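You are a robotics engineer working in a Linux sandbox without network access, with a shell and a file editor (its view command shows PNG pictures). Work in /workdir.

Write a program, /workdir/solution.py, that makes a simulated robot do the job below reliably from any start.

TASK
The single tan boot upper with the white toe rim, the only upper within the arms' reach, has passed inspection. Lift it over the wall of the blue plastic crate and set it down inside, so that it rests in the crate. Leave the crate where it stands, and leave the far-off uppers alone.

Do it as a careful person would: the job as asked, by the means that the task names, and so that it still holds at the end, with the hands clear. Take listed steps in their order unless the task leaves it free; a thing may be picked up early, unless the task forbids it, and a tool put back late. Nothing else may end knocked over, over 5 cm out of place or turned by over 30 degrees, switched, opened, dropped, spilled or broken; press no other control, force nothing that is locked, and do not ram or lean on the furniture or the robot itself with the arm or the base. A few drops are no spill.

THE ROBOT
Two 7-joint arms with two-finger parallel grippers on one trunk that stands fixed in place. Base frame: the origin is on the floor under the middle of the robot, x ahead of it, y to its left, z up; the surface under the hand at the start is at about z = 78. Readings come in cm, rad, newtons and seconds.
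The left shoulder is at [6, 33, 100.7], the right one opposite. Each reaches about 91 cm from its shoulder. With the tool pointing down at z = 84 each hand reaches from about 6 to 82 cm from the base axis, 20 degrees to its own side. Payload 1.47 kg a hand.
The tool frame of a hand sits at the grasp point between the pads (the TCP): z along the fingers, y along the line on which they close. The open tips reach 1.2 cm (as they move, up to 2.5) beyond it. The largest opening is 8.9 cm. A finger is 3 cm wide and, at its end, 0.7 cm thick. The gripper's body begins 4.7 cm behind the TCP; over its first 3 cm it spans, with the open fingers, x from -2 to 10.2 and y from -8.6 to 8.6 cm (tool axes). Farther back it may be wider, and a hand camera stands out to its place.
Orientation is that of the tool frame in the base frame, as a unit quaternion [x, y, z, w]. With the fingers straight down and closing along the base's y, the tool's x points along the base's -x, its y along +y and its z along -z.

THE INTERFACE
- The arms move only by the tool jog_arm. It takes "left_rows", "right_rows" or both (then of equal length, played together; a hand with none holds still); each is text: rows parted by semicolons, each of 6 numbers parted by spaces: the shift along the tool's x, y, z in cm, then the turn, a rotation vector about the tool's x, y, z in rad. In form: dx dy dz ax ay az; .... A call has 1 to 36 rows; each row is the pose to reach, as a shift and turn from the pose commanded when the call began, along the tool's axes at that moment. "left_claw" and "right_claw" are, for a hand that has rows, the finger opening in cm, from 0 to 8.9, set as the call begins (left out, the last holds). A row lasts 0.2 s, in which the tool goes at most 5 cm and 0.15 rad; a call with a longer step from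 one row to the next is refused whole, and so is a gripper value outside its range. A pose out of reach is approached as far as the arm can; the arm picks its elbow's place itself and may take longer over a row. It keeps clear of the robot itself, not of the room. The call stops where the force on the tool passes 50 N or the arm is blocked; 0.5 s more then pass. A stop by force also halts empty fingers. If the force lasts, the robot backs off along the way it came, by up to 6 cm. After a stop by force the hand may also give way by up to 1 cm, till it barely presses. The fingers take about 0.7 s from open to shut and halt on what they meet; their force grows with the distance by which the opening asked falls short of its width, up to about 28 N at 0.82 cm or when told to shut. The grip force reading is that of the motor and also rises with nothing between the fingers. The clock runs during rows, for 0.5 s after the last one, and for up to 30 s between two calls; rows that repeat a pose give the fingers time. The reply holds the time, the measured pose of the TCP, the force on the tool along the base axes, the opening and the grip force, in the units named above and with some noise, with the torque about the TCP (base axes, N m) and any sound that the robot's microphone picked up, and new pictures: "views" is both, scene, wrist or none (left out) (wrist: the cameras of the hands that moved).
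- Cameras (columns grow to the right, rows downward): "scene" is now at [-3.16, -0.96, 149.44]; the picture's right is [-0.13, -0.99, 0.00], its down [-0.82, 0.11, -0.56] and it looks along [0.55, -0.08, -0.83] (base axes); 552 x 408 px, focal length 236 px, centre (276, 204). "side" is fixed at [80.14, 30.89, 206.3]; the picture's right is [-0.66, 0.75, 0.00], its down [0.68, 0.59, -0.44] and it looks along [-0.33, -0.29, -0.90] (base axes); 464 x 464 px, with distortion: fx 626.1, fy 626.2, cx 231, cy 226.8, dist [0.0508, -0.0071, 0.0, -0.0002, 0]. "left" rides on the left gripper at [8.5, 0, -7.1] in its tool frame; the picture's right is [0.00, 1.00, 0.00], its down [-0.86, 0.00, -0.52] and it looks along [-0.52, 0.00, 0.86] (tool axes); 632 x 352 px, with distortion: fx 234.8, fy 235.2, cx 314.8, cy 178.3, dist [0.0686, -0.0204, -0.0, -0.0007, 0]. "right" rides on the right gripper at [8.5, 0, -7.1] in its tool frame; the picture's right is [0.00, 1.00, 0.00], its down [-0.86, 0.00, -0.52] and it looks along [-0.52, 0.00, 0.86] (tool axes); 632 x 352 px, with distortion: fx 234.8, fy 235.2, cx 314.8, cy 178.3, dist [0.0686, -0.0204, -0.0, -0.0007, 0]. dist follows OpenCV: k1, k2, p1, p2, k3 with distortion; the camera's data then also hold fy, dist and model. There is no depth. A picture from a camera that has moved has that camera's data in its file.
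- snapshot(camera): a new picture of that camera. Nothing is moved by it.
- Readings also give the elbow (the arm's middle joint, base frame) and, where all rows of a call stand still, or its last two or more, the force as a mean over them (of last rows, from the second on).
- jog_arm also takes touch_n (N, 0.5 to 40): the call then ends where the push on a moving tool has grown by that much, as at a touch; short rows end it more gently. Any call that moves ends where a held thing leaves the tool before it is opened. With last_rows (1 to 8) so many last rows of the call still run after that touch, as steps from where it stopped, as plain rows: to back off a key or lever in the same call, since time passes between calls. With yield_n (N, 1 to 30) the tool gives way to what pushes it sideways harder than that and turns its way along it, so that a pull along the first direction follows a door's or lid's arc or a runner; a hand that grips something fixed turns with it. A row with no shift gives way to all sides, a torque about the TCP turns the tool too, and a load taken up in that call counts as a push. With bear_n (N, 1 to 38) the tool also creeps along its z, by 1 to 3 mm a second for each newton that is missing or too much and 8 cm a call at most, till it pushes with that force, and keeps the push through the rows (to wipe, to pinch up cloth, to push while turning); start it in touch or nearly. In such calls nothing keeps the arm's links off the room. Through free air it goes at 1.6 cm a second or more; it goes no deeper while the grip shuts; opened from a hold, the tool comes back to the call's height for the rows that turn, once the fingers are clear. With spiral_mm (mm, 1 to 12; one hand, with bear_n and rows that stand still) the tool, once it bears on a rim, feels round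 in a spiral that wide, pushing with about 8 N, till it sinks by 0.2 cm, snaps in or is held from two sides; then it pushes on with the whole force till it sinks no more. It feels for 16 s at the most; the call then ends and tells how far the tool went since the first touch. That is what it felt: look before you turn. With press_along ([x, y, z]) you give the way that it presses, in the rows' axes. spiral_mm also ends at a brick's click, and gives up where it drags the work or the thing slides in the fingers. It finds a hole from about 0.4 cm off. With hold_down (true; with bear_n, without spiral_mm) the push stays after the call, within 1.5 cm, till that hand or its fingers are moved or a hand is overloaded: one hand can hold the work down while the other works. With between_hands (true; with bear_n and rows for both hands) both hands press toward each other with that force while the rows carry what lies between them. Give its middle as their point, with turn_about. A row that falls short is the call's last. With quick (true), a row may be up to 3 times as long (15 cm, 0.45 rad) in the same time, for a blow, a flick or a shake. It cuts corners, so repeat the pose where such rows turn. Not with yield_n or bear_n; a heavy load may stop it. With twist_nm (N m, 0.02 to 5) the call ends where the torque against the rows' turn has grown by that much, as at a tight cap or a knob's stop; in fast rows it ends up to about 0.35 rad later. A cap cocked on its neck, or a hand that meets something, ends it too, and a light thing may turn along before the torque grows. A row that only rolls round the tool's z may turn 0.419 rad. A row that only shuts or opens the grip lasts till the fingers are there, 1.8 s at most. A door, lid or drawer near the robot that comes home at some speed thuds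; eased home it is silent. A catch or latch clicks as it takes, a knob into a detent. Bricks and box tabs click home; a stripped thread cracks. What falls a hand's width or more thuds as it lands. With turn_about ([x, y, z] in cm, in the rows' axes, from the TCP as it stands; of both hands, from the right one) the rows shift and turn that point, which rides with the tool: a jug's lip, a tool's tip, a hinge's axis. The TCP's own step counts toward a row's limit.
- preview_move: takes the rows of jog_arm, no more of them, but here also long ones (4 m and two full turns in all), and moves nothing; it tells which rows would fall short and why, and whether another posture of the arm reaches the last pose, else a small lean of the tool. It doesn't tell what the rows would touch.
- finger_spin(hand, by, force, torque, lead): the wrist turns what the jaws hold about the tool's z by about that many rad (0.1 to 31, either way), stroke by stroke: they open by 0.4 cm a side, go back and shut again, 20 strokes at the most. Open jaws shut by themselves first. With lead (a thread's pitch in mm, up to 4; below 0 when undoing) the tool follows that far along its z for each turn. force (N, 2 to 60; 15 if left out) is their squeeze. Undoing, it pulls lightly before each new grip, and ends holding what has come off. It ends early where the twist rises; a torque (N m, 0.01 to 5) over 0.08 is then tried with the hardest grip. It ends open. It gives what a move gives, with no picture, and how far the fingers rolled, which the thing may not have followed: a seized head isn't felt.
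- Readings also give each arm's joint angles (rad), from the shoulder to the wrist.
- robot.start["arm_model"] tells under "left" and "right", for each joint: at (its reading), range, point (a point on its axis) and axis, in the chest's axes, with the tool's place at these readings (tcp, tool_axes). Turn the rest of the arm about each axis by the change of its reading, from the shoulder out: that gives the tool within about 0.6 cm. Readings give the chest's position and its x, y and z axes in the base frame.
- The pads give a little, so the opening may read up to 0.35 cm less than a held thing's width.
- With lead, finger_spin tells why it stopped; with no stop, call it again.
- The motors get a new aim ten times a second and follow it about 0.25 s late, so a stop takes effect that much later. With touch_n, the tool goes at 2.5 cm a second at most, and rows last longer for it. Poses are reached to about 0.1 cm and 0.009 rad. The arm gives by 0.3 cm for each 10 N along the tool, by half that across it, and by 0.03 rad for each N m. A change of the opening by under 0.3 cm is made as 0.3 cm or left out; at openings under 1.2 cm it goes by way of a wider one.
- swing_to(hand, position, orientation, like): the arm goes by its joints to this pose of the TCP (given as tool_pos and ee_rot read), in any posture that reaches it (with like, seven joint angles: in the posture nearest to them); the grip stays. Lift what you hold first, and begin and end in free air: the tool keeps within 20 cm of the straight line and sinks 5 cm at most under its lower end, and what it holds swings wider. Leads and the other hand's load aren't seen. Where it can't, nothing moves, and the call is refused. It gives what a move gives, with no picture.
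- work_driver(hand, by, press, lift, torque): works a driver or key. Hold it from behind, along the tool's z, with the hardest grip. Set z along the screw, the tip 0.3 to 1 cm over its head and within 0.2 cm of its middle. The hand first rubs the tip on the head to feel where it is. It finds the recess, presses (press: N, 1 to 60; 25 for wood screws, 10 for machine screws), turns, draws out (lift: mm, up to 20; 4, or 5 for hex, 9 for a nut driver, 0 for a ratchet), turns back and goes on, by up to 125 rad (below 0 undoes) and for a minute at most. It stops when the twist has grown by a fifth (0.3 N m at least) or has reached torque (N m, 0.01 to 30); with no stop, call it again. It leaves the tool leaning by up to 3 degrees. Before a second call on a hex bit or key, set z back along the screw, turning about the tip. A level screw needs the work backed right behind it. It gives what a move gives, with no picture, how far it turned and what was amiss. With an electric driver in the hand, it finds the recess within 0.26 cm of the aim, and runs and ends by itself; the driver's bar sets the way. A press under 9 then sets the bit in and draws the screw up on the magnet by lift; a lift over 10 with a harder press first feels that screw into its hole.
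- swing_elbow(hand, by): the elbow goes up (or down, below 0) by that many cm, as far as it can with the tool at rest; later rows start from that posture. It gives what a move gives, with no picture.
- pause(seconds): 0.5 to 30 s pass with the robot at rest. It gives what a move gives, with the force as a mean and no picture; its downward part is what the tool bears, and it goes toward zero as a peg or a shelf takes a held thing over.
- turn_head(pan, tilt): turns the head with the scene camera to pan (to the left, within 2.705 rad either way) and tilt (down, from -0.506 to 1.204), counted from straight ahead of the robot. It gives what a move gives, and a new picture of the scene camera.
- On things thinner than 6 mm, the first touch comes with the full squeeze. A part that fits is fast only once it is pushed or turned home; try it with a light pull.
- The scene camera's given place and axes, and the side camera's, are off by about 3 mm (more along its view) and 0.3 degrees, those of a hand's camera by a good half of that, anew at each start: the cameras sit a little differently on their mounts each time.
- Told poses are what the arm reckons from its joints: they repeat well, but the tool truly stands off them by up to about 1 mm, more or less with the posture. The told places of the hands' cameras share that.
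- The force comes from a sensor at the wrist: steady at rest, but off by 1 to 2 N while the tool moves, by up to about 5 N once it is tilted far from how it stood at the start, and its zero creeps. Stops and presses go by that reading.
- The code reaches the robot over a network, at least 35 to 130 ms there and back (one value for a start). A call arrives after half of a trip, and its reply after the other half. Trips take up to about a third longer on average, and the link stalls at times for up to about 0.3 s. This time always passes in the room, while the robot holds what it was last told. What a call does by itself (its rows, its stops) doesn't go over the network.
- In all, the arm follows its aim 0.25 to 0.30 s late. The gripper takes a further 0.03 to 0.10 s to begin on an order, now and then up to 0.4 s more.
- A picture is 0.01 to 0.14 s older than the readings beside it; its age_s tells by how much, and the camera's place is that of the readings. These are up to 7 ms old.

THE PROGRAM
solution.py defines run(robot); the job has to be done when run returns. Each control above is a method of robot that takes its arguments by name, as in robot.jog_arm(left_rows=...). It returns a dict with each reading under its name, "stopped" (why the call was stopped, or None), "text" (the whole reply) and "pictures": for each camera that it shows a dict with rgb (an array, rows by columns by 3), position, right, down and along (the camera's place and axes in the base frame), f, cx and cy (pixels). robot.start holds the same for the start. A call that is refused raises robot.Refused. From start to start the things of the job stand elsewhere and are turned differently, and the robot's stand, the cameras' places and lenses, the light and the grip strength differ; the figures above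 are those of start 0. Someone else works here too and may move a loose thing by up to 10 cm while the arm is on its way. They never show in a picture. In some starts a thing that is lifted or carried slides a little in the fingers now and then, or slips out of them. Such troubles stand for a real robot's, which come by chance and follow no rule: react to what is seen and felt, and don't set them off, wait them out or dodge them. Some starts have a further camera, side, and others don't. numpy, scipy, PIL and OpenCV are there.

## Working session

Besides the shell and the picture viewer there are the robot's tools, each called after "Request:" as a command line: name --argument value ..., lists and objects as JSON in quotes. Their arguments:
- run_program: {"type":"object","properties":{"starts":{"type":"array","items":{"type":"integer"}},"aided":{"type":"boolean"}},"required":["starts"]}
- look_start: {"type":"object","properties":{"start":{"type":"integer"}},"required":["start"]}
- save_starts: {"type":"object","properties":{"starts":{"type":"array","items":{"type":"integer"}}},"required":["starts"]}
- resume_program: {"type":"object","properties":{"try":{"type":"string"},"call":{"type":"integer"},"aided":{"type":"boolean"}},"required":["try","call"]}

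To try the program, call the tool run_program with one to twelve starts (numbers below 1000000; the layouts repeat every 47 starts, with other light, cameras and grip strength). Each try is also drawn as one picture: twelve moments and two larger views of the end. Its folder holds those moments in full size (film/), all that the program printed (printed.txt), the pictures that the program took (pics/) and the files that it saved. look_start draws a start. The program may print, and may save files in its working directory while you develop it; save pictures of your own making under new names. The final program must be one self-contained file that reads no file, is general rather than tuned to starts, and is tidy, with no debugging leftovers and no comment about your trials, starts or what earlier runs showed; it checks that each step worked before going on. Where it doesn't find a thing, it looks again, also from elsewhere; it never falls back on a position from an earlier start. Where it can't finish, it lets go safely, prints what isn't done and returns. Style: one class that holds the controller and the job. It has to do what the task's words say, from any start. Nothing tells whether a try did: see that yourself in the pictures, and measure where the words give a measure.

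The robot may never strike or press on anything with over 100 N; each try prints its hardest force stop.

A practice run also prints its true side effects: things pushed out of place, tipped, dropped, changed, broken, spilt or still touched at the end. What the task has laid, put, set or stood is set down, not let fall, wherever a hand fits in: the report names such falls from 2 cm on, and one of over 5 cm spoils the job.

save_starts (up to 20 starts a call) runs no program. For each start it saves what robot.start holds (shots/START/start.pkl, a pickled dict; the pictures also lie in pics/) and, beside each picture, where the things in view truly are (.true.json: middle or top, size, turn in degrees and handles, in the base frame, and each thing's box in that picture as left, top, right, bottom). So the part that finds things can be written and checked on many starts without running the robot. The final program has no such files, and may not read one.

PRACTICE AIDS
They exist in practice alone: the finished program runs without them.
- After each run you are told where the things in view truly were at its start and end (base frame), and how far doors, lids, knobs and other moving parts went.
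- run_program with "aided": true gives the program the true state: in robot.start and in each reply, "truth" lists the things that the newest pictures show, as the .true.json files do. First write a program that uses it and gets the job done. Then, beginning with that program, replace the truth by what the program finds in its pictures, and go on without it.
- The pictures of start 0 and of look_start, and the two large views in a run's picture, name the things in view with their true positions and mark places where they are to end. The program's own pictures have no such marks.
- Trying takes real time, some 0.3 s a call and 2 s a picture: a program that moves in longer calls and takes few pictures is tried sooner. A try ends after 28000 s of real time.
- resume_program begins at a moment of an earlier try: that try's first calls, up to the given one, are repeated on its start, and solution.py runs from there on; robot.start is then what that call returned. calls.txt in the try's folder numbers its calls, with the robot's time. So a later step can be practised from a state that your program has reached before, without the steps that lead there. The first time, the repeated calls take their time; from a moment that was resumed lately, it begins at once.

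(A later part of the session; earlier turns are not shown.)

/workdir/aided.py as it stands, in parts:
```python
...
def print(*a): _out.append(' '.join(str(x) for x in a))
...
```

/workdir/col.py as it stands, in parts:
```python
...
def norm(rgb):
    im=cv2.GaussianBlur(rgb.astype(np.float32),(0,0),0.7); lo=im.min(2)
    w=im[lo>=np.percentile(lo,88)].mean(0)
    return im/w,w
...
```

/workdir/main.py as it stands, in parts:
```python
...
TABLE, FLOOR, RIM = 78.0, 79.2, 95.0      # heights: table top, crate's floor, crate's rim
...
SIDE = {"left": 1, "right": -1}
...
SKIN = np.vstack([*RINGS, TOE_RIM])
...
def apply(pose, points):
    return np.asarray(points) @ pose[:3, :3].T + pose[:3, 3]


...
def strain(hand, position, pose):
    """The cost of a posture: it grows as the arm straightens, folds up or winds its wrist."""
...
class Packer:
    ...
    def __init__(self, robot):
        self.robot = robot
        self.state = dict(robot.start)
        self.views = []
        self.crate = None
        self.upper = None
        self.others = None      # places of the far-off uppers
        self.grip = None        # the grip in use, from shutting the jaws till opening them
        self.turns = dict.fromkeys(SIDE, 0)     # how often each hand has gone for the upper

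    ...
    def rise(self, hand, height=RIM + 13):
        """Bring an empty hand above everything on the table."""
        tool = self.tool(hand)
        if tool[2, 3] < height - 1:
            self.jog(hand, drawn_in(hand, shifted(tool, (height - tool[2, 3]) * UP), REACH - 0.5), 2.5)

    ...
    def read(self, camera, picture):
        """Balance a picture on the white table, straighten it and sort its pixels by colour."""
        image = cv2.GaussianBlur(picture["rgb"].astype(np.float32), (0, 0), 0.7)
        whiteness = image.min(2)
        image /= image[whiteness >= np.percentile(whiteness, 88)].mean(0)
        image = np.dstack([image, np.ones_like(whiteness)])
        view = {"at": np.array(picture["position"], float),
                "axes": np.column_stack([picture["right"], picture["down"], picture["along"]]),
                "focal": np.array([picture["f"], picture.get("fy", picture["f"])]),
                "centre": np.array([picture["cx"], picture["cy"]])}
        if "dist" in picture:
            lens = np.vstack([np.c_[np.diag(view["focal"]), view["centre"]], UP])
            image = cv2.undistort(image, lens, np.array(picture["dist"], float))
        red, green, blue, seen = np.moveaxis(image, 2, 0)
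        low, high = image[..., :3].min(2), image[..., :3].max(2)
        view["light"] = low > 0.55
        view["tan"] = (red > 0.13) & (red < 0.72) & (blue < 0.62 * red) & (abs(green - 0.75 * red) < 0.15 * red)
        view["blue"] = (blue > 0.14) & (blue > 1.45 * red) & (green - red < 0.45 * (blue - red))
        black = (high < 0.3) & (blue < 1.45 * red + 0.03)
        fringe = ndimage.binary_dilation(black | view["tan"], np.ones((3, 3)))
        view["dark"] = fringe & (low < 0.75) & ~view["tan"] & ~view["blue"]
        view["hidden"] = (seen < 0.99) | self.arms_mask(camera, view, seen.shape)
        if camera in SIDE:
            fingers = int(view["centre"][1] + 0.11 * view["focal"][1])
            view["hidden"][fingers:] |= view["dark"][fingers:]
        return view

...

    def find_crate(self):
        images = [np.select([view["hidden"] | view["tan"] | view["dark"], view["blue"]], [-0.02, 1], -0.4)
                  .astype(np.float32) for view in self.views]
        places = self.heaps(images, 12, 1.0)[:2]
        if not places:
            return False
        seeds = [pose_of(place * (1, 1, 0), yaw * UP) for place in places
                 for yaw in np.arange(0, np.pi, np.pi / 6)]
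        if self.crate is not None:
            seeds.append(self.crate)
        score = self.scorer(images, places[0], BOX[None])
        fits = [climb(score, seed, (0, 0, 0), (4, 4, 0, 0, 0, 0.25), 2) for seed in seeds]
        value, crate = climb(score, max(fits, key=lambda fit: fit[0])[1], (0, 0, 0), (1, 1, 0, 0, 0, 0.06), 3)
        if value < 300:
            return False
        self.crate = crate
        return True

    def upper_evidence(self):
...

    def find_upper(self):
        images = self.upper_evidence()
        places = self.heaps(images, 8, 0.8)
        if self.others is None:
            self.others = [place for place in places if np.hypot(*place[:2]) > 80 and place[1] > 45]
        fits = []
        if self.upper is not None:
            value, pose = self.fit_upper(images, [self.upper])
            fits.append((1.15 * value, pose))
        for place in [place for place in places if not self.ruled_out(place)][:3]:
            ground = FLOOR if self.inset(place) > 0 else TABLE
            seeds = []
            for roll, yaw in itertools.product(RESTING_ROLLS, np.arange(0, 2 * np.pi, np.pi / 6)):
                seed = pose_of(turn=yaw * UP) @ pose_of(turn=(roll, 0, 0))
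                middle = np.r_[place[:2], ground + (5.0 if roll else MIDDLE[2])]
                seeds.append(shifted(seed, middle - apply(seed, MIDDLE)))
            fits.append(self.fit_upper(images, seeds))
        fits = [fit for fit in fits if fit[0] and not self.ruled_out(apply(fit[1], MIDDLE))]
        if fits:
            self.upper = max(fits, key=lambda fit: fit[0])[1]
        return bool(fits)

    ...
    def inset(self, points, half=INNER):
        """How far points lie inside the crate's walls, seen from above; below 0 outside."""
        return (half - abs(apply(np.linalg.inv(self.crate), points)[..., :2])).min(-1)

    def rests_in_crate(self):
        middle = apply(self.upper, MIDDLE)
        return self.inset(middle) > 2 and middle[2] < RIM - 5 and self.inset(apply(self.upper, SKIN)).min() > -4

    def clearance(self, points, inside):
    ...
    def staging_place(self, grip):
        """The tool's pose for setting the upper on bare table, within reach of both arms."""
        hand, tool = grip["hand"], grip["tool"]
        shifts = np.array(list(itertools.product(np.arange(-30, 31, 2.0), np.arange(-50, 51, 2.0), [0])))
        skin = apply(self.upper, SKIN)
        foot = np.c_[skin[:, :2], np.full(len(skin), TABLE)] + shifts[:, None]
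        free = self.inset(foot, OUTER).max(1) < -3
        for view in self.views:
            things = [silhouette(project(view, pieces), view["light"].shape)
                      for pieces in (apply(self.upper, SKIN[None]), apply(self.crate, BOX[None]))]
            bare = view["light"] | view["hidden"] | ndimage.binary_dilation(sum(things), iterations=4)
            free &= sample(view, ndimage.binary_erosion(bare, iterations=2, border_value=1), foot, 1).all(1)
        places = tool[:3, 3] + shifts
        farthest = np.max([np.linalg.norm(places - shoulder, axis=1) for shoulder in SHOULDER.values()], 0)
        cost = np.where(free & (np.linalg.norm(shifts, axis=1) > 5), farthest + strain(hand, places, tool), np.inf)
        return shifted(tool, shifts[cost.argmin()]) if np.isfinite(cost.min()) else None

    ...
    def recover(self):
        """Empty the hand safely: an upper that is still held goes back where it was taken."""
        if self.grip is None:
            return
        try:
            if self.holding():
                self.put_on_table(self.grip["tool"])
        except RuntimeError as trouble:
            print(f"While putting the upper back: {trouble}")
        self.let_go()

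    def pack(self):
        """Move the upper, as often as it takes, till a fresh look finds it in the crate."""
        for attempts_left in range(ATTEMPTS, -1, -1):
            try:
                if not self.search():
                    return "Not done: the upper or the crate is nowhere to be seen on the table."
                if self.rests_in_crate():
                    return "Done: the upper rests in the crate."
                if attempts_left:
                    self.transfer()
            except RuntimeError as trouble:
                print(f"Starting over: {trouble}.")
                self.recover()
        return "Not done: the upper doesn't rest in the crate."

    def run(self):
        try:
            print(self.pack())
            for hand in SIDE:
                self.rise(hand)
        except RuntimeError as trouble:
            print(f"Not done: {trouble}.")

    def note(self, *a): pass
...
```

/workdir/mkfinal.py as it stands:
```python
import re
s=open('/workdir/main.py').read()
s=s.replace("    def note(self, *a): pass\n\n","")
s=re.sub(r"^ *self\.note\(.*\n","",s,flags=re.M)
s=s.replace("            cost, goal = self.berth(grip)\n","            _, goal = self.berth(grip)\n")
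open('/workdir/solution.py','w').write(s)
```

```bash
cd /workdir && python3 - <<'E'
s=open('main.py').read()
def rep(a,b):
    global s
    assert s.count(a)==1,(s.count(a),a)
    s=s.replace(a,b)
rep('''    def find_crate(self):
''','''    def find_crate(self):
        """Fit the crate to the blue pixels; while the arms hide it, it stays as last seen."""
''')
rep('''        if not places:
            return False
''','''        if not places:
            return
''')
rep('''        if value < 300:
            return False
        self.crate = crate
        return True
''','''        if value > 300:
            self.crate = crate
''')
rep('''    def find_upper(self):
''','''    def find_upper(self):
        """Take the best fit, with a slight preference for one that follows on from the last."""
''')
rep("1.15 * value","1.1 * value")
rep('''                self.recover()
        return''','''                self.recover()
                self.upper = None
        return''')
rep('''            print(self.pack())
            for hand in SIDE:
                self.rise(hand)
        except RuntimeError as trouble:
            print(f"Not done: {trouble}.")
''','''            outcome = self.pack()
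            for hand in SIDE:
                self.rise(hand)
        except RuntimeError as trouble:
            outcome = f"Not done: {trouble}."
        print(outcome)
''')
rep('''        return self.inset(middle) > 2 and middle[2] < RIM - 5 and self.inset(apply(self.upper, SKIN)).min() > -4
''','''        inside = self.inset(middle) > 2 and self.inset(apply(self.upper, SKIN)).min() > -4
        return inside and middle[2] < RIM - 5
''')
rep('''        cost = np.where(free & (np.linalg.norm(shifts, axis=1) > 5), farthest + strain(hand, places, tool), np.inf)
''','''        free &= np.linalg.norm(shifts, axis=1) > 5
        cost = np.where(free, farthest + strain(hand, places, tool), np.inf)
''')
rep('''        view["tan"] = (red > 0.13) & (red < 0.72) & (blue < 0.62 * red) & (abs(green - 0.75 * red) < 0.15 * red)
''','''        view["tan"] = ((red > 0.13) & (red < 0.72) & (blue < 0.62 * red)
                       & (abs(green - 0.75 * red) < 0.15 * red))
''')
rep('''print(f"While putting the upper back: {trouble}")''','''print(f"While putting the upper back: {trouble}.")''')
rep('''        self.others = None      # places of the far-off uppers
''','''        self.others = None      # places of the far-off uppers, at the table's left end
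''')
open('main.py','w').write(s)
E
python3 mkfinal.py && python3 -c "import solution" && awk 'length>110{print FILENAME": "FNR": "length}' solution.py; python3 -m pyflakes solution.py 2>&1 | head -5; grep -n "note\|open(\|pickle" solution.py; md5sum solution.py; cp solution.py final_candidate.py
```

```text
python3.13: No module named pyflakes
c7bc434df182636b735c0ef0a1073b3c  solution.py
```

Request:
run_program --starts '[32,33,34,35,36,37,38,39]'

```text
start 32: the program ran to its end; ended at 73 s after 42 calls; force stops 0; side effects: none; picture: runs/020_start32/film.png
truly, at the start (base frame, cm): single boot upper from beside the counter middle [56.6, -20.6, 84.6]; pass crate top [57.8, 37.5, 79.2], turned -169.0 degrees; plastic crate middle [57.8, 37.5, 86.5], turned -169.0 degrees; count key middle [74.1, -11.2, 83.1], slid to -0.0 (shut 0.0, open 0.5); zero key middle [74.3, -13.2, 83.1], slid to -0.0 (shut 0.0, open 0.5)
truly, at the end (base frame, cm): single boot upper from beside the counter middle [60.9, 37.4, 85.8]; pass crate top [57.8, 37.5, 79.2], turned -169.0 degrees; plastic crate middle [57.8, 37.5, 86.5], turned -169.0 degrees
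truly, parts that move: count key slides from 0 (shut) to 5 (open) mm: -0 at the start, -0 to -0 on the way, -0 at the end; zero key slides from 0 (shut) to 5 (open) mm: -0 at the start, -0 to -0 on the way, -0 at the end; detector power key slides from 0 (shut) to 2 (open) mm: -0 at the start, -0 to -0 on the way, -0 at the end
Done: the upper rests in the crate.

start 33: the program ran to its end; ended at 68 s after 42 calls; force stops 0; side effects: none; picture: runs/020_start33/film.png
truly, at the start (base frame, cm): single boot upper from beside the counter middle [44.1, -33.3, 84.6]; pass crate top [56.3, 6.8, 79.2], turned 169.0 degrees; zero key middle [62.9, -29.2, 83.1], slid to -0.0 (shut 0.0, open 0.5); count key middle [63.0, -27.2, 83.1], slid to -0.0 (shut 0.0, open 0.5); tally counter middle [63.0, -28.0, 80.4], turned -94.0 degrees; plastic crate middle [56.3, 6.8, 86.5], turned 169.0 degrees; detector test card middle [63.3, -38.1, 78.2], turned -88.0 degrees; suede brush middle [60.4, -52.5, 79.4], turned -86.0 degrees
truly, at the end (base frame, cm): single boot upper from beside the counter middle [53.9, 7.9, 85.8]; pass crate top [56.3, 6.8, 79.2], turned 169.0 degrees; plastic crate middle [56.3, 6.8, 86.5], turned 169.0 degrees
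truly, parts that move: zero key slides from 0 (shut) to 5 (open) mm: -0 at the start, -0 to -0 on the way, -0 at the end; count key slides from 0 (shut) to 5 (open) mm: -0 at the start, -0 to -0 on the way, -0 at the end; detector power key slides from 0 (shut) to 2 (open) mm: -0 at the start, -0 to -0 on the way, -0 at the end
Done: the upper rests in the crate.

start 34: the program ran to its end; ended at 63 s after 41 calls; force stops 0; side effects: none; picture: runs/020_start34/film.png
truly, at the start (base frame, cm): single boot upper from beside the counter middle [48.5, -37.0, 84.6]; pass crate top [53.9, 8.1, 79.2], turned 96.0 degrees; plastic crate middle [53.9, 8.1, 86.5], turned 96.0 degrees; count key middle [67.4, -30.8, 83.1], slid to -0.0 (shut 0.0, open 0.5); zero key middle [67.3, -32.8, 83.1], slid to -0.0 (shut 0.0, open 0.5); tally counter middle [67.4, -31.6, 80.4], turned -93.0 degrees
truly, at the end (base frame, cm): single boot upper from beside the counter middle [53.2, 5.6, 85.8]; pass crate top [53.9, 8.1, 79.2], turned 96.0 degrees; plastic crate middle [53.9, 8.1, 86.5], turned 96.0 degrees
truly, parts that move: count key slides from 0 (shut) to 5 (open) mm: -0 at the start, -0 to -0 on the way, -0 at the end; zero key slides from 0 (shut) to 5 (open) mm: -0 at the start, -0 to -0 on the way, -0 at the end; detector power key slides from 0 (shut) to 2 (open) mm: -0 at the start, -0 to -0 on the way, -0 at the end
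Done: the upper rests in the crate.

start 35: the program ran to its end; ended at 66 s after 42 calls; force stops 0; side effects: none; picture: runs/020_start35/film.png
truly, at the start (base frame, cm): single boot upper from beside the counter middle [40.3, -35.5, 84.6]; pass crate top [51.4, 13.9, 79.2], turned -38.0 degrees; plastic crate middle [51.4, 13.9, 86.5], turned -38.0 degrees; zero key middle [59.3, -32.5, 83.1], slid to -0.0 (shut 0.0, open 0.5); count key middle [59.6, -30.5, 83.1], slid to -0.0 (shut 0.0, open 0.5); tally counter middle [59.5, -31.3, 80.4], turned -97.0 degrees; detector test card middle [59.3, -41.3, 78.2], turned -91.0 degrees
truly, at the end (base frame, cm): single boot upper from beside the counter middle [53.3, 11.0, 85.8]; pass crate top [51.4, 13.9, 79.2], turned -38.0 degrees; plastic crate middle [51.4, 13.9, 86.5], turned -38.0 degrees
truly, parts that move: zero key slides from 0 (shut) to 5 (open) mm: -0 at the start, -0 to -0 on the way, -0 at the end; count key slides from 0 (shut) to 5 (open) mm: -0 at the start, -0 to -0 on the way, -0 at the end; detector power key slides from 0 (shut) to 2 (open) mm: -0 at the start, -0 to -0 on the way, -0 at the end
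Done: the upper rests in the crate.

start 36: the program ran to its end; ended at 66 s after 42 calls; force stops 0; side effects: none; picture: runs/020_start36/film.png
truly, at the start (base frame, cm): single boot upper from beside the counter middle [52.0, -24.6, 84.6]; pass crate top [72.2, 23.5, 79.2], turned -68.0 degrees; plastic crate middle [72.2, 23.5, 86.5], turned -68.0 degrees; count key middle [70.3, -16.8, 83.1], slid to -0.0 (shut 0.0, open 0.5); zero key middle [70.4, -18.8, 83.1], slid to -0.0 (shut 0.0, open 0.5); tally counter middle [70.4, -17.6, 80.4], turned -89.0 degrees
truly, at the end (base frame, cm): single boot upper from beside the counter middle [72.5, 20.9, 85.8]; pass crate top [72.2, 23.5, 79.2], turned -68.0 degrees; plastic crate middle [72.2, 23.5, 86.5], turned -68.0 degrees
truly, parts that move: count key slides from 0 (shut) to 5 (open) mm: -0 at the start, -0 to -0 on the way, -0 at the end; zero key slides from 0 (shut) to 5 (open) mm: -0 at the start, -0 to -0 on the way, -0 at the end; detector power key slides from 0 (shut) to 2 (open) mm: -0 at the start, -0 to -0 on the way, -0 at the end
Done: the upper rests in the crate.

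start 37: the program ran to its end; ended at 67 s after 42 calls; force stops 0; side effects: none; picture: runs/020_start37/film.png
truly, at the start (base frame, cm): single boot upper from beside the counter middle [54.2, -32.9, 84.6]; pass crate top [76.9, 7.5, 79.2], turned -12.0 degrees; plastic crate middle [76.9, 7.5, 86.5], turned -12.0 degrees; count key middle [72.5, -25.1, 83.1], slid to -0.0 (shut 0.0, open 0.5); zero key middle [72.6, -27.1, 83.1], slid to -0.0 (shut 0.0, open 0.5); tally counter middle [72.5, -25.9, 80.4], turned -88.0 degrees
truly, at the end (base frame, cm): single boot upper from beside the counter middle [72.6, 9.1, 85.8]; pass crate top [76.9, 7.5, 79.2], turned -12.0 degrees; plastic crate middle [76.9, 7.5, 86.5], turned -12.0 degrees
truly, parts that move: count key slides from 0 (shut) to 5 (open) mm: -0 at the start, -0 to -0 on the way, -0 at the end; zero key slides from 0 (shut) to 5 (open) mm: -0 at the start, -0 to -0 on the way, -0 at the end; detector power key slides from 0 (shut) to 2 (open) mm: -0 at the start, -0 to -0 on the way, -0 at the end
Done: the upper rests in the crate.

start 38: the program ran to its end; ended at 70 s after 41 calls; force stops 0; side effects: none; picture: runs/020_start38/film.png
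truly, at the start (base frame, cm): single boot upper from beside the counter middle [48.2, -32.2, 84.6]; pass crate top [65.9, 22.8, 79.2], turned -45.0 degrees; plastic crate middle [65.9, 22.8, 86.5], turned -45.0 degrees; count key middle [66.5, -24.3, 83.1], slid to -0.0 (shut 0.0, open 0.5); zero key middle [66.5, -26.3, 83.1], slid to -0.0 (shut 0.0, open 0.5); tally counter middle [66.5, -25.1, 80.4], turned -88.0 degrees; detector test card middle [67.8, -35.1, 78.2], turned -82.0 degrees
truly, at the end (base frame, cm): single boot upper from beside the counter middle [68.1, 19.7, 85.8]; pass crate top [65.9, 22.8, 79.2], turned -45.0 degrees; plastic crate middle [65.9, 22.8, 86.5], turned -45.0 degrees
truly, parts that move: count key slides from 0 (shut) to 5 (open) mm: -0 at the start, -0 to -0 on the way, -0 at the end; zero key slides from 0 (shut) to 5 (open) mm: -0 at the start, -0 to -0 on the way, -0 at the end; detector power key slides from 0 (shut) to 2 (open) mm: -0 at the start, -0 to -0 on the way, -0 at the end
Done: the upper rests in the crate.

start 39: the program ran to its end; ended at 70 s after 41 calls; force stops 0; side effects: none; picture: runs/020_start39/film.png
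truly, at the start (base frame, cm): single boot upper from beside the counter middle [50.5, -33.7, 84.6]; pass crate top [73.1, 4.2, 79.2], turned 64.0 degrees; plastic crate middle [73.1, 4.2, 86.5], turned 64.0 degrees
truly, at the end (base frame, cm): single boot upper from beside the counter middle [70.3, 0.8, 85.8]; pass crate top [73.1, 4.2, 79.2], turned 64.0 degrees; plastic crate middle [73.1, 4.2, 86.5], turned 64.0 degrees
truly, parts that move: zero key slides from 0 (shut) to 5 (open) mm: -0 at the start, -0 to -0 on the way, -0 at the end; count key slides from 0 (shut) to 5 (open) mm: -0 at the start, -0 to -0 on the way, -0 at the end; detector power key slides from 0 (shut) to 2 (open) mm: -0 at the start, -0 to -0 on the way, -0 at the end
Done: the upper rests in the crate.
```

```bash
cd /workdir && md5sum solution.py final_candidate.py && wc -l solution.py && ls runs | tail -20 && cat mont.py
```

```text
c7bc434df182636b735c0ef0a1073b3c  solution.py
c7bc434df182636b735c0ef0a1073b3c  final_candidate.py
738 solution.py
017_start97
018_start12
018_start25
018_start27
018_start29
018_start30
018_start7
019_start0
019_start19
019_start24
019_start31
019_start5
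020_start32
020_start33
020_start34
020_start35
020_start36
020_start37
020_start38
020_start39
import pickle,numpy as np,cv2,sys
def mont(ims,cols,scale=1.0):
    ims=[cv2.resize(i,None,fx=scale,fy=scale,interpolation=cv2.INTER_AREA if scale<1 else cv2.INTER_CUBIC) for i in ims]
    h=max(i.shape[0] for i in ims); w=max(i.shape[1] for i in ims)
    rows=(len(ims)+cols-1)//cols
    o=np.zeros((rows*h,cols*w,3),np.uint8)
    for k,i in enumerate(ims): o[k//cols*h:k//cols*h+i.shape[0],k%cols*w:k%cols*w+i.shape[1]]=i
    return o
def save(n,im): cv2.imwrite(n,im[...,::-1])
def lab(im,t):
    im=np.ascontiguousarray(im).copy(); cv2.putText(im,str(t),(5,25),0,0.8,(255,0,0),2); return im
if __name__=='__main__':
    D={s:pickle.load(open(f'shots/{s}/start.pkl','rb')) for s in range(32)}
    save('v/scene.png',mont([lab(D[s]['pictures']['scene']['rgb'],s) for s in range(1,13)],3,1))
    save('v/right.png',mont([lab(D[s]['pictures']['right']['rgb'],s) for s in range(1,13)],3,1))
    for s in D: print(s,[(k,p['rgb'].shape,p['f']) for k,p in D[s]['pictures'].items()],D[s]['pictures']['scene']['position'],D[s]['right_ee_rot'])
```

Request:
run_program --starts '[40,41,42,43,44,45,46]'

```text
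start 40: the program ran to its end; ended at 70 s after 43 calls; force stops 0; side effects: none; picture: runs/021_start40/film.png
truly, at the start (base frame, cm): single boot upper from beside the counter middle [50.1, -23.7, 84.6]; pass crate top [66.0, 15.8, 79.2], turned -27.0 degrees; plastic crate middle [66.0, 15.8, 86.5], turned -27.0 degrees; zero key middle [68.5, -17.8, 83.1], slid to -0.0 (shut 0.0, open 0.5); count key middle [68.4, -15.8, 83.1], slid to -0.0 (shut 0.0, open 0.5); tally counter middle [68.4, -16.6, 80.4], turned -88.0 degrees; detector test card middle [69.7, -26.6, 78.2], turned -82.0 degrees; suede brush middle [68.2, -41.2, 79.4], turned -80.0 degrees
truly, at the end (base frame, cm): single boot upper from beside the counter middle [69.0, 13.4, 85.8]; pass crate top [66.0, 15.8, 79.2], turned -27.0 degrees; plastic crate middle [66.0, 15.8, 86.5], turned -27.0 degrees
truly, parts that move: zero key slides from 0 (shut) to 5 (open) mm: -0 at the start, -0 to -0 on the way, -0 at the end; count key slides from 0 (shut) to 5 (open) mm: -0 at the start, -0 to -0 on the way, -0 at the end; detector power key slides from 0 (shut) to 2 (open) mm: -0 at the start, -0 to -0 on the way, -0 at the end
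Done: the upper rests in the crate.

start 41: the program ran to its end; ended at 68 s after 42 calls; force stops 0; side effects: none; picture: runs/021_start41/film.png
truly, at the start (base frame, cm): single boot upper from beside the counter middle [46.6, -31.6, 84.6]; pass crate top [61.8, 13.6, 79.2], turned 149.0 degrees; plastic crate middle [61.8, 13.6, 86.5], turned 149.0 degrees; zero key middle [64.9, -25.7, 83.1], slid to -0.0 (shut 0.0, open 0.5); count key middle [64.9, -23.7, 83.1], slid to -0.0 (shut 0.0, open 0.5); tally counter middle [64.9, -24.5, 80.4], turned -88.0 degrees; detector test card middle [66.2, -34.5, 78.2], turned -82.0 degrees
truly, at the end (base frame, cm): single boot upper from beside the counter middle [64.3, 11.4, 85.8]; pass crate top [61.8, 13.6, 79.2], turned 149.0 degrees; plastic crate middle [61.8, 13.6, 86.5], turned 149.0 degrees
truly, parts that move: zero key slides from 0 (shut) to 5 (open) mm: -0 at the start, -0 to -0 on the way, -0 at the end; count key slides from 0 (shut) to 5 (open) mm: -0 at the start, -0 to -0 on the way, -0 at the end; detector power key slides from 0 (shut) to 2 (open) mm: -0 at the start, -0 to -0 on the way, -0 at the end
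Done: the upper rests in the crate.

start 42: the program ran to its end; ended at 69 s after 43 calls; force stops 0; side effects: none; picture: runs/021_start42/film.png
truly, at the start (base frame, cm): single boot upper from beside the counter middle [48.7, -28.9, 84.6]; pass crate top [72.0, 28.8, 79.2], turned -23.0 degrees; count key middle [67.3, -21.8, 83.1], slid to -0.0 (shut 0.0, open 0.5); zero key middle [67.3, -23.8, 83.1], slid to -0.0 (shut 0.0, open 0.5); plastic crate middle [72.0, 28.8, 86.5], turned -23.0 degrees; tally counter middle [67.3, -22.6, 80.4], turned -91.0 degrees; detector test card middle [68.2, -32.7, 78.2], turned -85.0 degrees
truly, at the end (base frame, cm): single boot upper from beside the counter middle [74.4, 26.9, 85.8]; pass crate top [72.0, 28.8, 79.2], turned -23.0 degrees; plastic crate middle [72.0, 28.8, 86.5], turned -23.0 degrees
truly, parts that move: count key slides from 0 (shut) to 5 (open) mm: -0 at the start, -0 to -0 on the way, -0 at the end; zero key slides from 0 (shut) to 5 (open) mm: -0 at the start, -0 to -0 on the way, -0 at the end; detector power key slides from 0 (shut) to 2 (open) mm: -0 at the start, -0 to -0 on the way, -0 at the end
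Done: the upper rests in the crate.

start 43: the program ran to its end; ended at 164 s after 105 calls; force stops 0; side effects: none; picture: runs/021_start43/film.png
truly, at the start (base frame, cm): single boot upper from beside the counter middle [55.0, -30.4, 84.6]; pass crate top [76.7, 18.4, 79.2], turned 39.0 degrees; plastic crate middle [76.7, 18.4, 86.5], turned 39.0 degrees; count key middle [73.0, -22.1, 83.1], slid to -0.0 (shut 0.0, open 0.5); zero key middle [73.1, -24.0, 83.1], slid to -0.0 (shut 0.0, open 0.5); tally counter middle [73.1, -22.9, 80.4], turned -87.0 degrees
truly, at the end (base frame, cm): single boot upper from beside the counter middle [79.7, 18.0, 85.8]; pass crate top [76.7, 18.4, 79.2], turned 39.0 degrees; plastic crate middle [76.7, 18.4, 86.5], turned 39.0 degrees
truly, parts that move: count key slides from 0 (shut) to 5 (open) mm: -0 at the start, -0 to -0 on the way, -0 at the end; zero key slides from 0 (shut) to 5 (open) mm: -0 at the start, -0 to -0 on the way, -0 at the end; detector power key slides from 0 (shut) to 2 (open) mm: -0 at the start, -0 to -0 on the way, -0 at the end
Starting over: the right hand didn't get there: None.
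Starting over: the right hand didn't get there: None.
Done: the upper rests in the crate.

start 44: the program ran to its end; ended at 70 s after 43 calls; force stops 0; side effects: none; picture: runs/021_start44/film.png
truly, at the start (base frame, cm): single boot upper from beside the counter middle [51.2, -25.9, 84.6]; pass crate top [52.0, 29.6, 79.2], turned 66.0 degrees; plastic crate middle [52.0, 29.6, 86.5], turned 66.0 degrees; count key middle [69.1, -17.3, 83.1], slid to -0.0 (shut 0.0, open 0.5); zero key middle [69.2, -19.3, 83.1], slid to -0.0 (shut 0.0, open 0.5); tally counter middle [69.1, -18.1, 80.4], turned -86.0 degrees; detector test card middle [70.9, -28.0, 78.2], turned -80.0 degrees
truly, at the end (base frame, cm): single boot upper from beside the counter middle [50.3, 27.7, 85.8]; pass crate top [52.0, 29.6, 79.2], turned 66.0 degrees; plastic crate middle [52.0, 29.6, 86.5], turned 66.0 degrees
truly, parts that move: count key slides from 0 (shut) to 5 (open) mm: -0 at the start, -0 to -0 on the way, -0 at the end; zero key slides from 0 (shut) to 5 (open) mm: -0 at the start, -0 to -0 on the way, -0 at the end; detector power key slides from 0 (shut) to 2 (open) mm: -0 at the start, -0 to -0 on the way, -0 at the end
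Done: the upper rests in the crate.

start 45: the program ran to its end; ended at 70 s after 42 calls; force stops 0; side effects: none; picture: runs/021_start45/film.png
truly, at the start (base frame, cm): single boot upper from beside the counter middle [48.7, -30.1, 84.6]; pass crate top [76.8, 15.2, 79.2], turned 153.0 degrees; count key middle [67.3, -23.2, 83.1], slid to -0.0 (shut 0.0, open 0.5); zero key middle [67.3, -25.2, 83.1], slid to -0.0 (shut 0.0, open 0.5); plastic crate middle [76.8, 15.2, 86.5], turned 153.0 degrees; tally counter middle [67.3, -24.0, 80.4], turned -91.0 degrees; detector test card middle [68.1, -34.0, 78.2], turned -85.0 degrees
truly, at the end (base frame, cm): single boot upper from beside the counter middle [78.2, 14.1, 85.8]; pass crate top [76.8, 15.2, 79.2], turned 153.0 degrees; plastic crate middle [76.8, 15.2, 86.5], turned 153.0 degrees
truly, parts that move: count key slides from 0 (shut) to 5 (open) mm: -0 at the start, -0 to -0 on the way, -0 at the end; zero key slides from 0 (shut) to 5 (open) mm: -0 at the start, -0 to -0 on the way, -0 at the end; detector power key slides from 0 (shut) to 2 (open) mm: -0 at the start, -0 to -0 on the way, -0 at the end
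Done: the upper rests in the crate.

start 46: the program ran to its end; ended at 64 s after 42 calls; force stops 0; side effects: none; picture: runs/021_start46/film.png
truly, at the start (base frame, cm): single boot upper from beside the counter middle [46.0, -30.0, 84.6]; pass crate top [67.9, 8.1, 79.2], turned -99.0 degrees; plastic crate middle [67.9, 8.1, 86.5], turned -99.0 degrees; zero key middle [64.7, -25.3, 83.1], slid to -0.0 (shut 0.0, open 0.5); count key middle [64.8, -23.3, 83.1], slid to -0.0 (shut 0.0, open 0.5); tally counter middle [64.7, -24.1, 80.4], turned -92.0 degrees; detector test card middle [65.4, -34.2, 78.2], turned -86.0 degrees
truly, at the end (base frame, cm): single boot upper from beside the counter middle [65.5, 4.6, 85.8]; pass crate top [67.9, 8.1, 79.2], turned -99.0 degrees; plastic crate middle [67.9, 8.1, 86.5], turned -99.0 degrees
truly, parts that move: zero key slides from 0 (shut) to 5 (open) mm: -0 at the start, -0 to -0 on the way, -0 at the end; count key slides from 0 (shut) to 5 (open) mm: -0 at the start, -0 to -0 on the way, -0 at the end; detector power key slides from 0 (shut) to 2 (open) mm: -0 at the start, -0 to -0 on the way, -0 at the end
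Done: the upper rests in the crate.
```

```bash
cd /workdir && cat runs/021_start43/printed.txt && cut -c1-260 runs/021_start43/calls.txt | head -130; ls runs/021_start43
```

```text
Starting over: the right hand didn't get there: None.
Starting over: the right hand didn't get there: None.
Done: the upper rests in the crate.
1 1.0 s jog_arm
2 7.0 s jog_arm
3 7.8 s jog_arm
4 13.7 s jog_arm
5 14.9 s turn_head
6 14.9 s snapshot
7 15.0 s snapshot
8 15.2 s snapshot
9 17.3 s preview_move
10 19.9 s jog_arm
11 19.9 s snapshot
12 20.1 s snapshot
13 20.2 s snapshot
14 22.7 s jog_arm
15 26.6 s jog_arm
16 26.7 s snapshot
17 26.8 s snapshot
18 26.9 s snapshot
19 31.2 s jog_arm
20 32.7 s jog_arm
21 33.9 s jog_arm
22 36.1 s jog_arm
23 36.1 s snapshot
24 36.2 s snapshot
25 36.3 s snapshot
26 41.2 s jog_arm
27 41.3 s snapshot
28 41.4 s snapshot
29 41.5 s snapshot
30 42.4 s jog_arm
31 46.8 s jog_arm
32 48.8 s jog_arm
33 51.9 s jog_arm
34 54.1 s jog_arm
35 56.2 s jog_arm
36 57.4 s jog_arm
37 59.9 s jog_arm
38 61.0 s turn_head
39 61.0 s snapshot
40 61.1 s snapshot
41 61.2 s snapshot
42 63.2 s preview_move
43 66.5 s jog_arm
44 66.6 s snapshot
45 66.7 s snapshot
46 66.8 s snapshot
47 70.0 s jog_arm
48 73.9 s jog_arm
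49 74.0 s snapshot
50 74.1 s snapshot
51 74.2 s snapshot
52 78.0 s jog_arm
53 79.3 s jog_arm
54 80.5 s jog_arm
55 82.7 s jog_arm
56 82.7 s snapshot
57 82.8 s snapshot
58 82.9 s snapshot
59 88.6 s jog_arm
60 93.8 s jog_arm
61 96.0 s jog_arm
62 99.2 s jog_arm
63 101.3 s jog_arm
64 103.5 s jog_arm
65 104.7 s jog_arm
66 107.0 s jog_arm
67 108.1 s turn_head
68 108.1 s snapshot
69 108.2 s snapshot
70 108.3 s snapshot
71 110.4 s preview_move
72 115.9 s jog_arm
73 116.0 s snapshot
74 116.1 s snapshot
75 116.2 s snapshot
76 119.3 s jog_arm
77 123.2 s jog_arm
78 123.2 s snapshot
79 123.3 s snapshot
80 123.4 s snapshot
81 127.5 s jog_arm
82 128.8 s jog_arm
83 130.2 s jog_arm
84 132.5 s jog_arm
85 132.6 s snapshot
86 132.7 s snapshot
87 132.8 s snapshot
88 138.1 s jog_arm
89 138.1 s snapshot
90 138.2 s snapshot
91 138.3 s snapshot
92 139.5 s jog_arm
93 148.0 s jog_arm
94 150.2 s jog_arm
95 152.3 s jog_arm
96 153.3 s jog_arm
97 157.9 s jog_arm
98 158.9 s turn_head
99 158.9 s snapshot
100 159.0 s snapshot
101 159.1 s snapshot
102 163.8 s jog_arm
103 163.8 s snapshot
104 163.9 s snapshot
105 164.0 s snapshot
calls.txt
film
film.png
pics
printed.txt
solution.py
```

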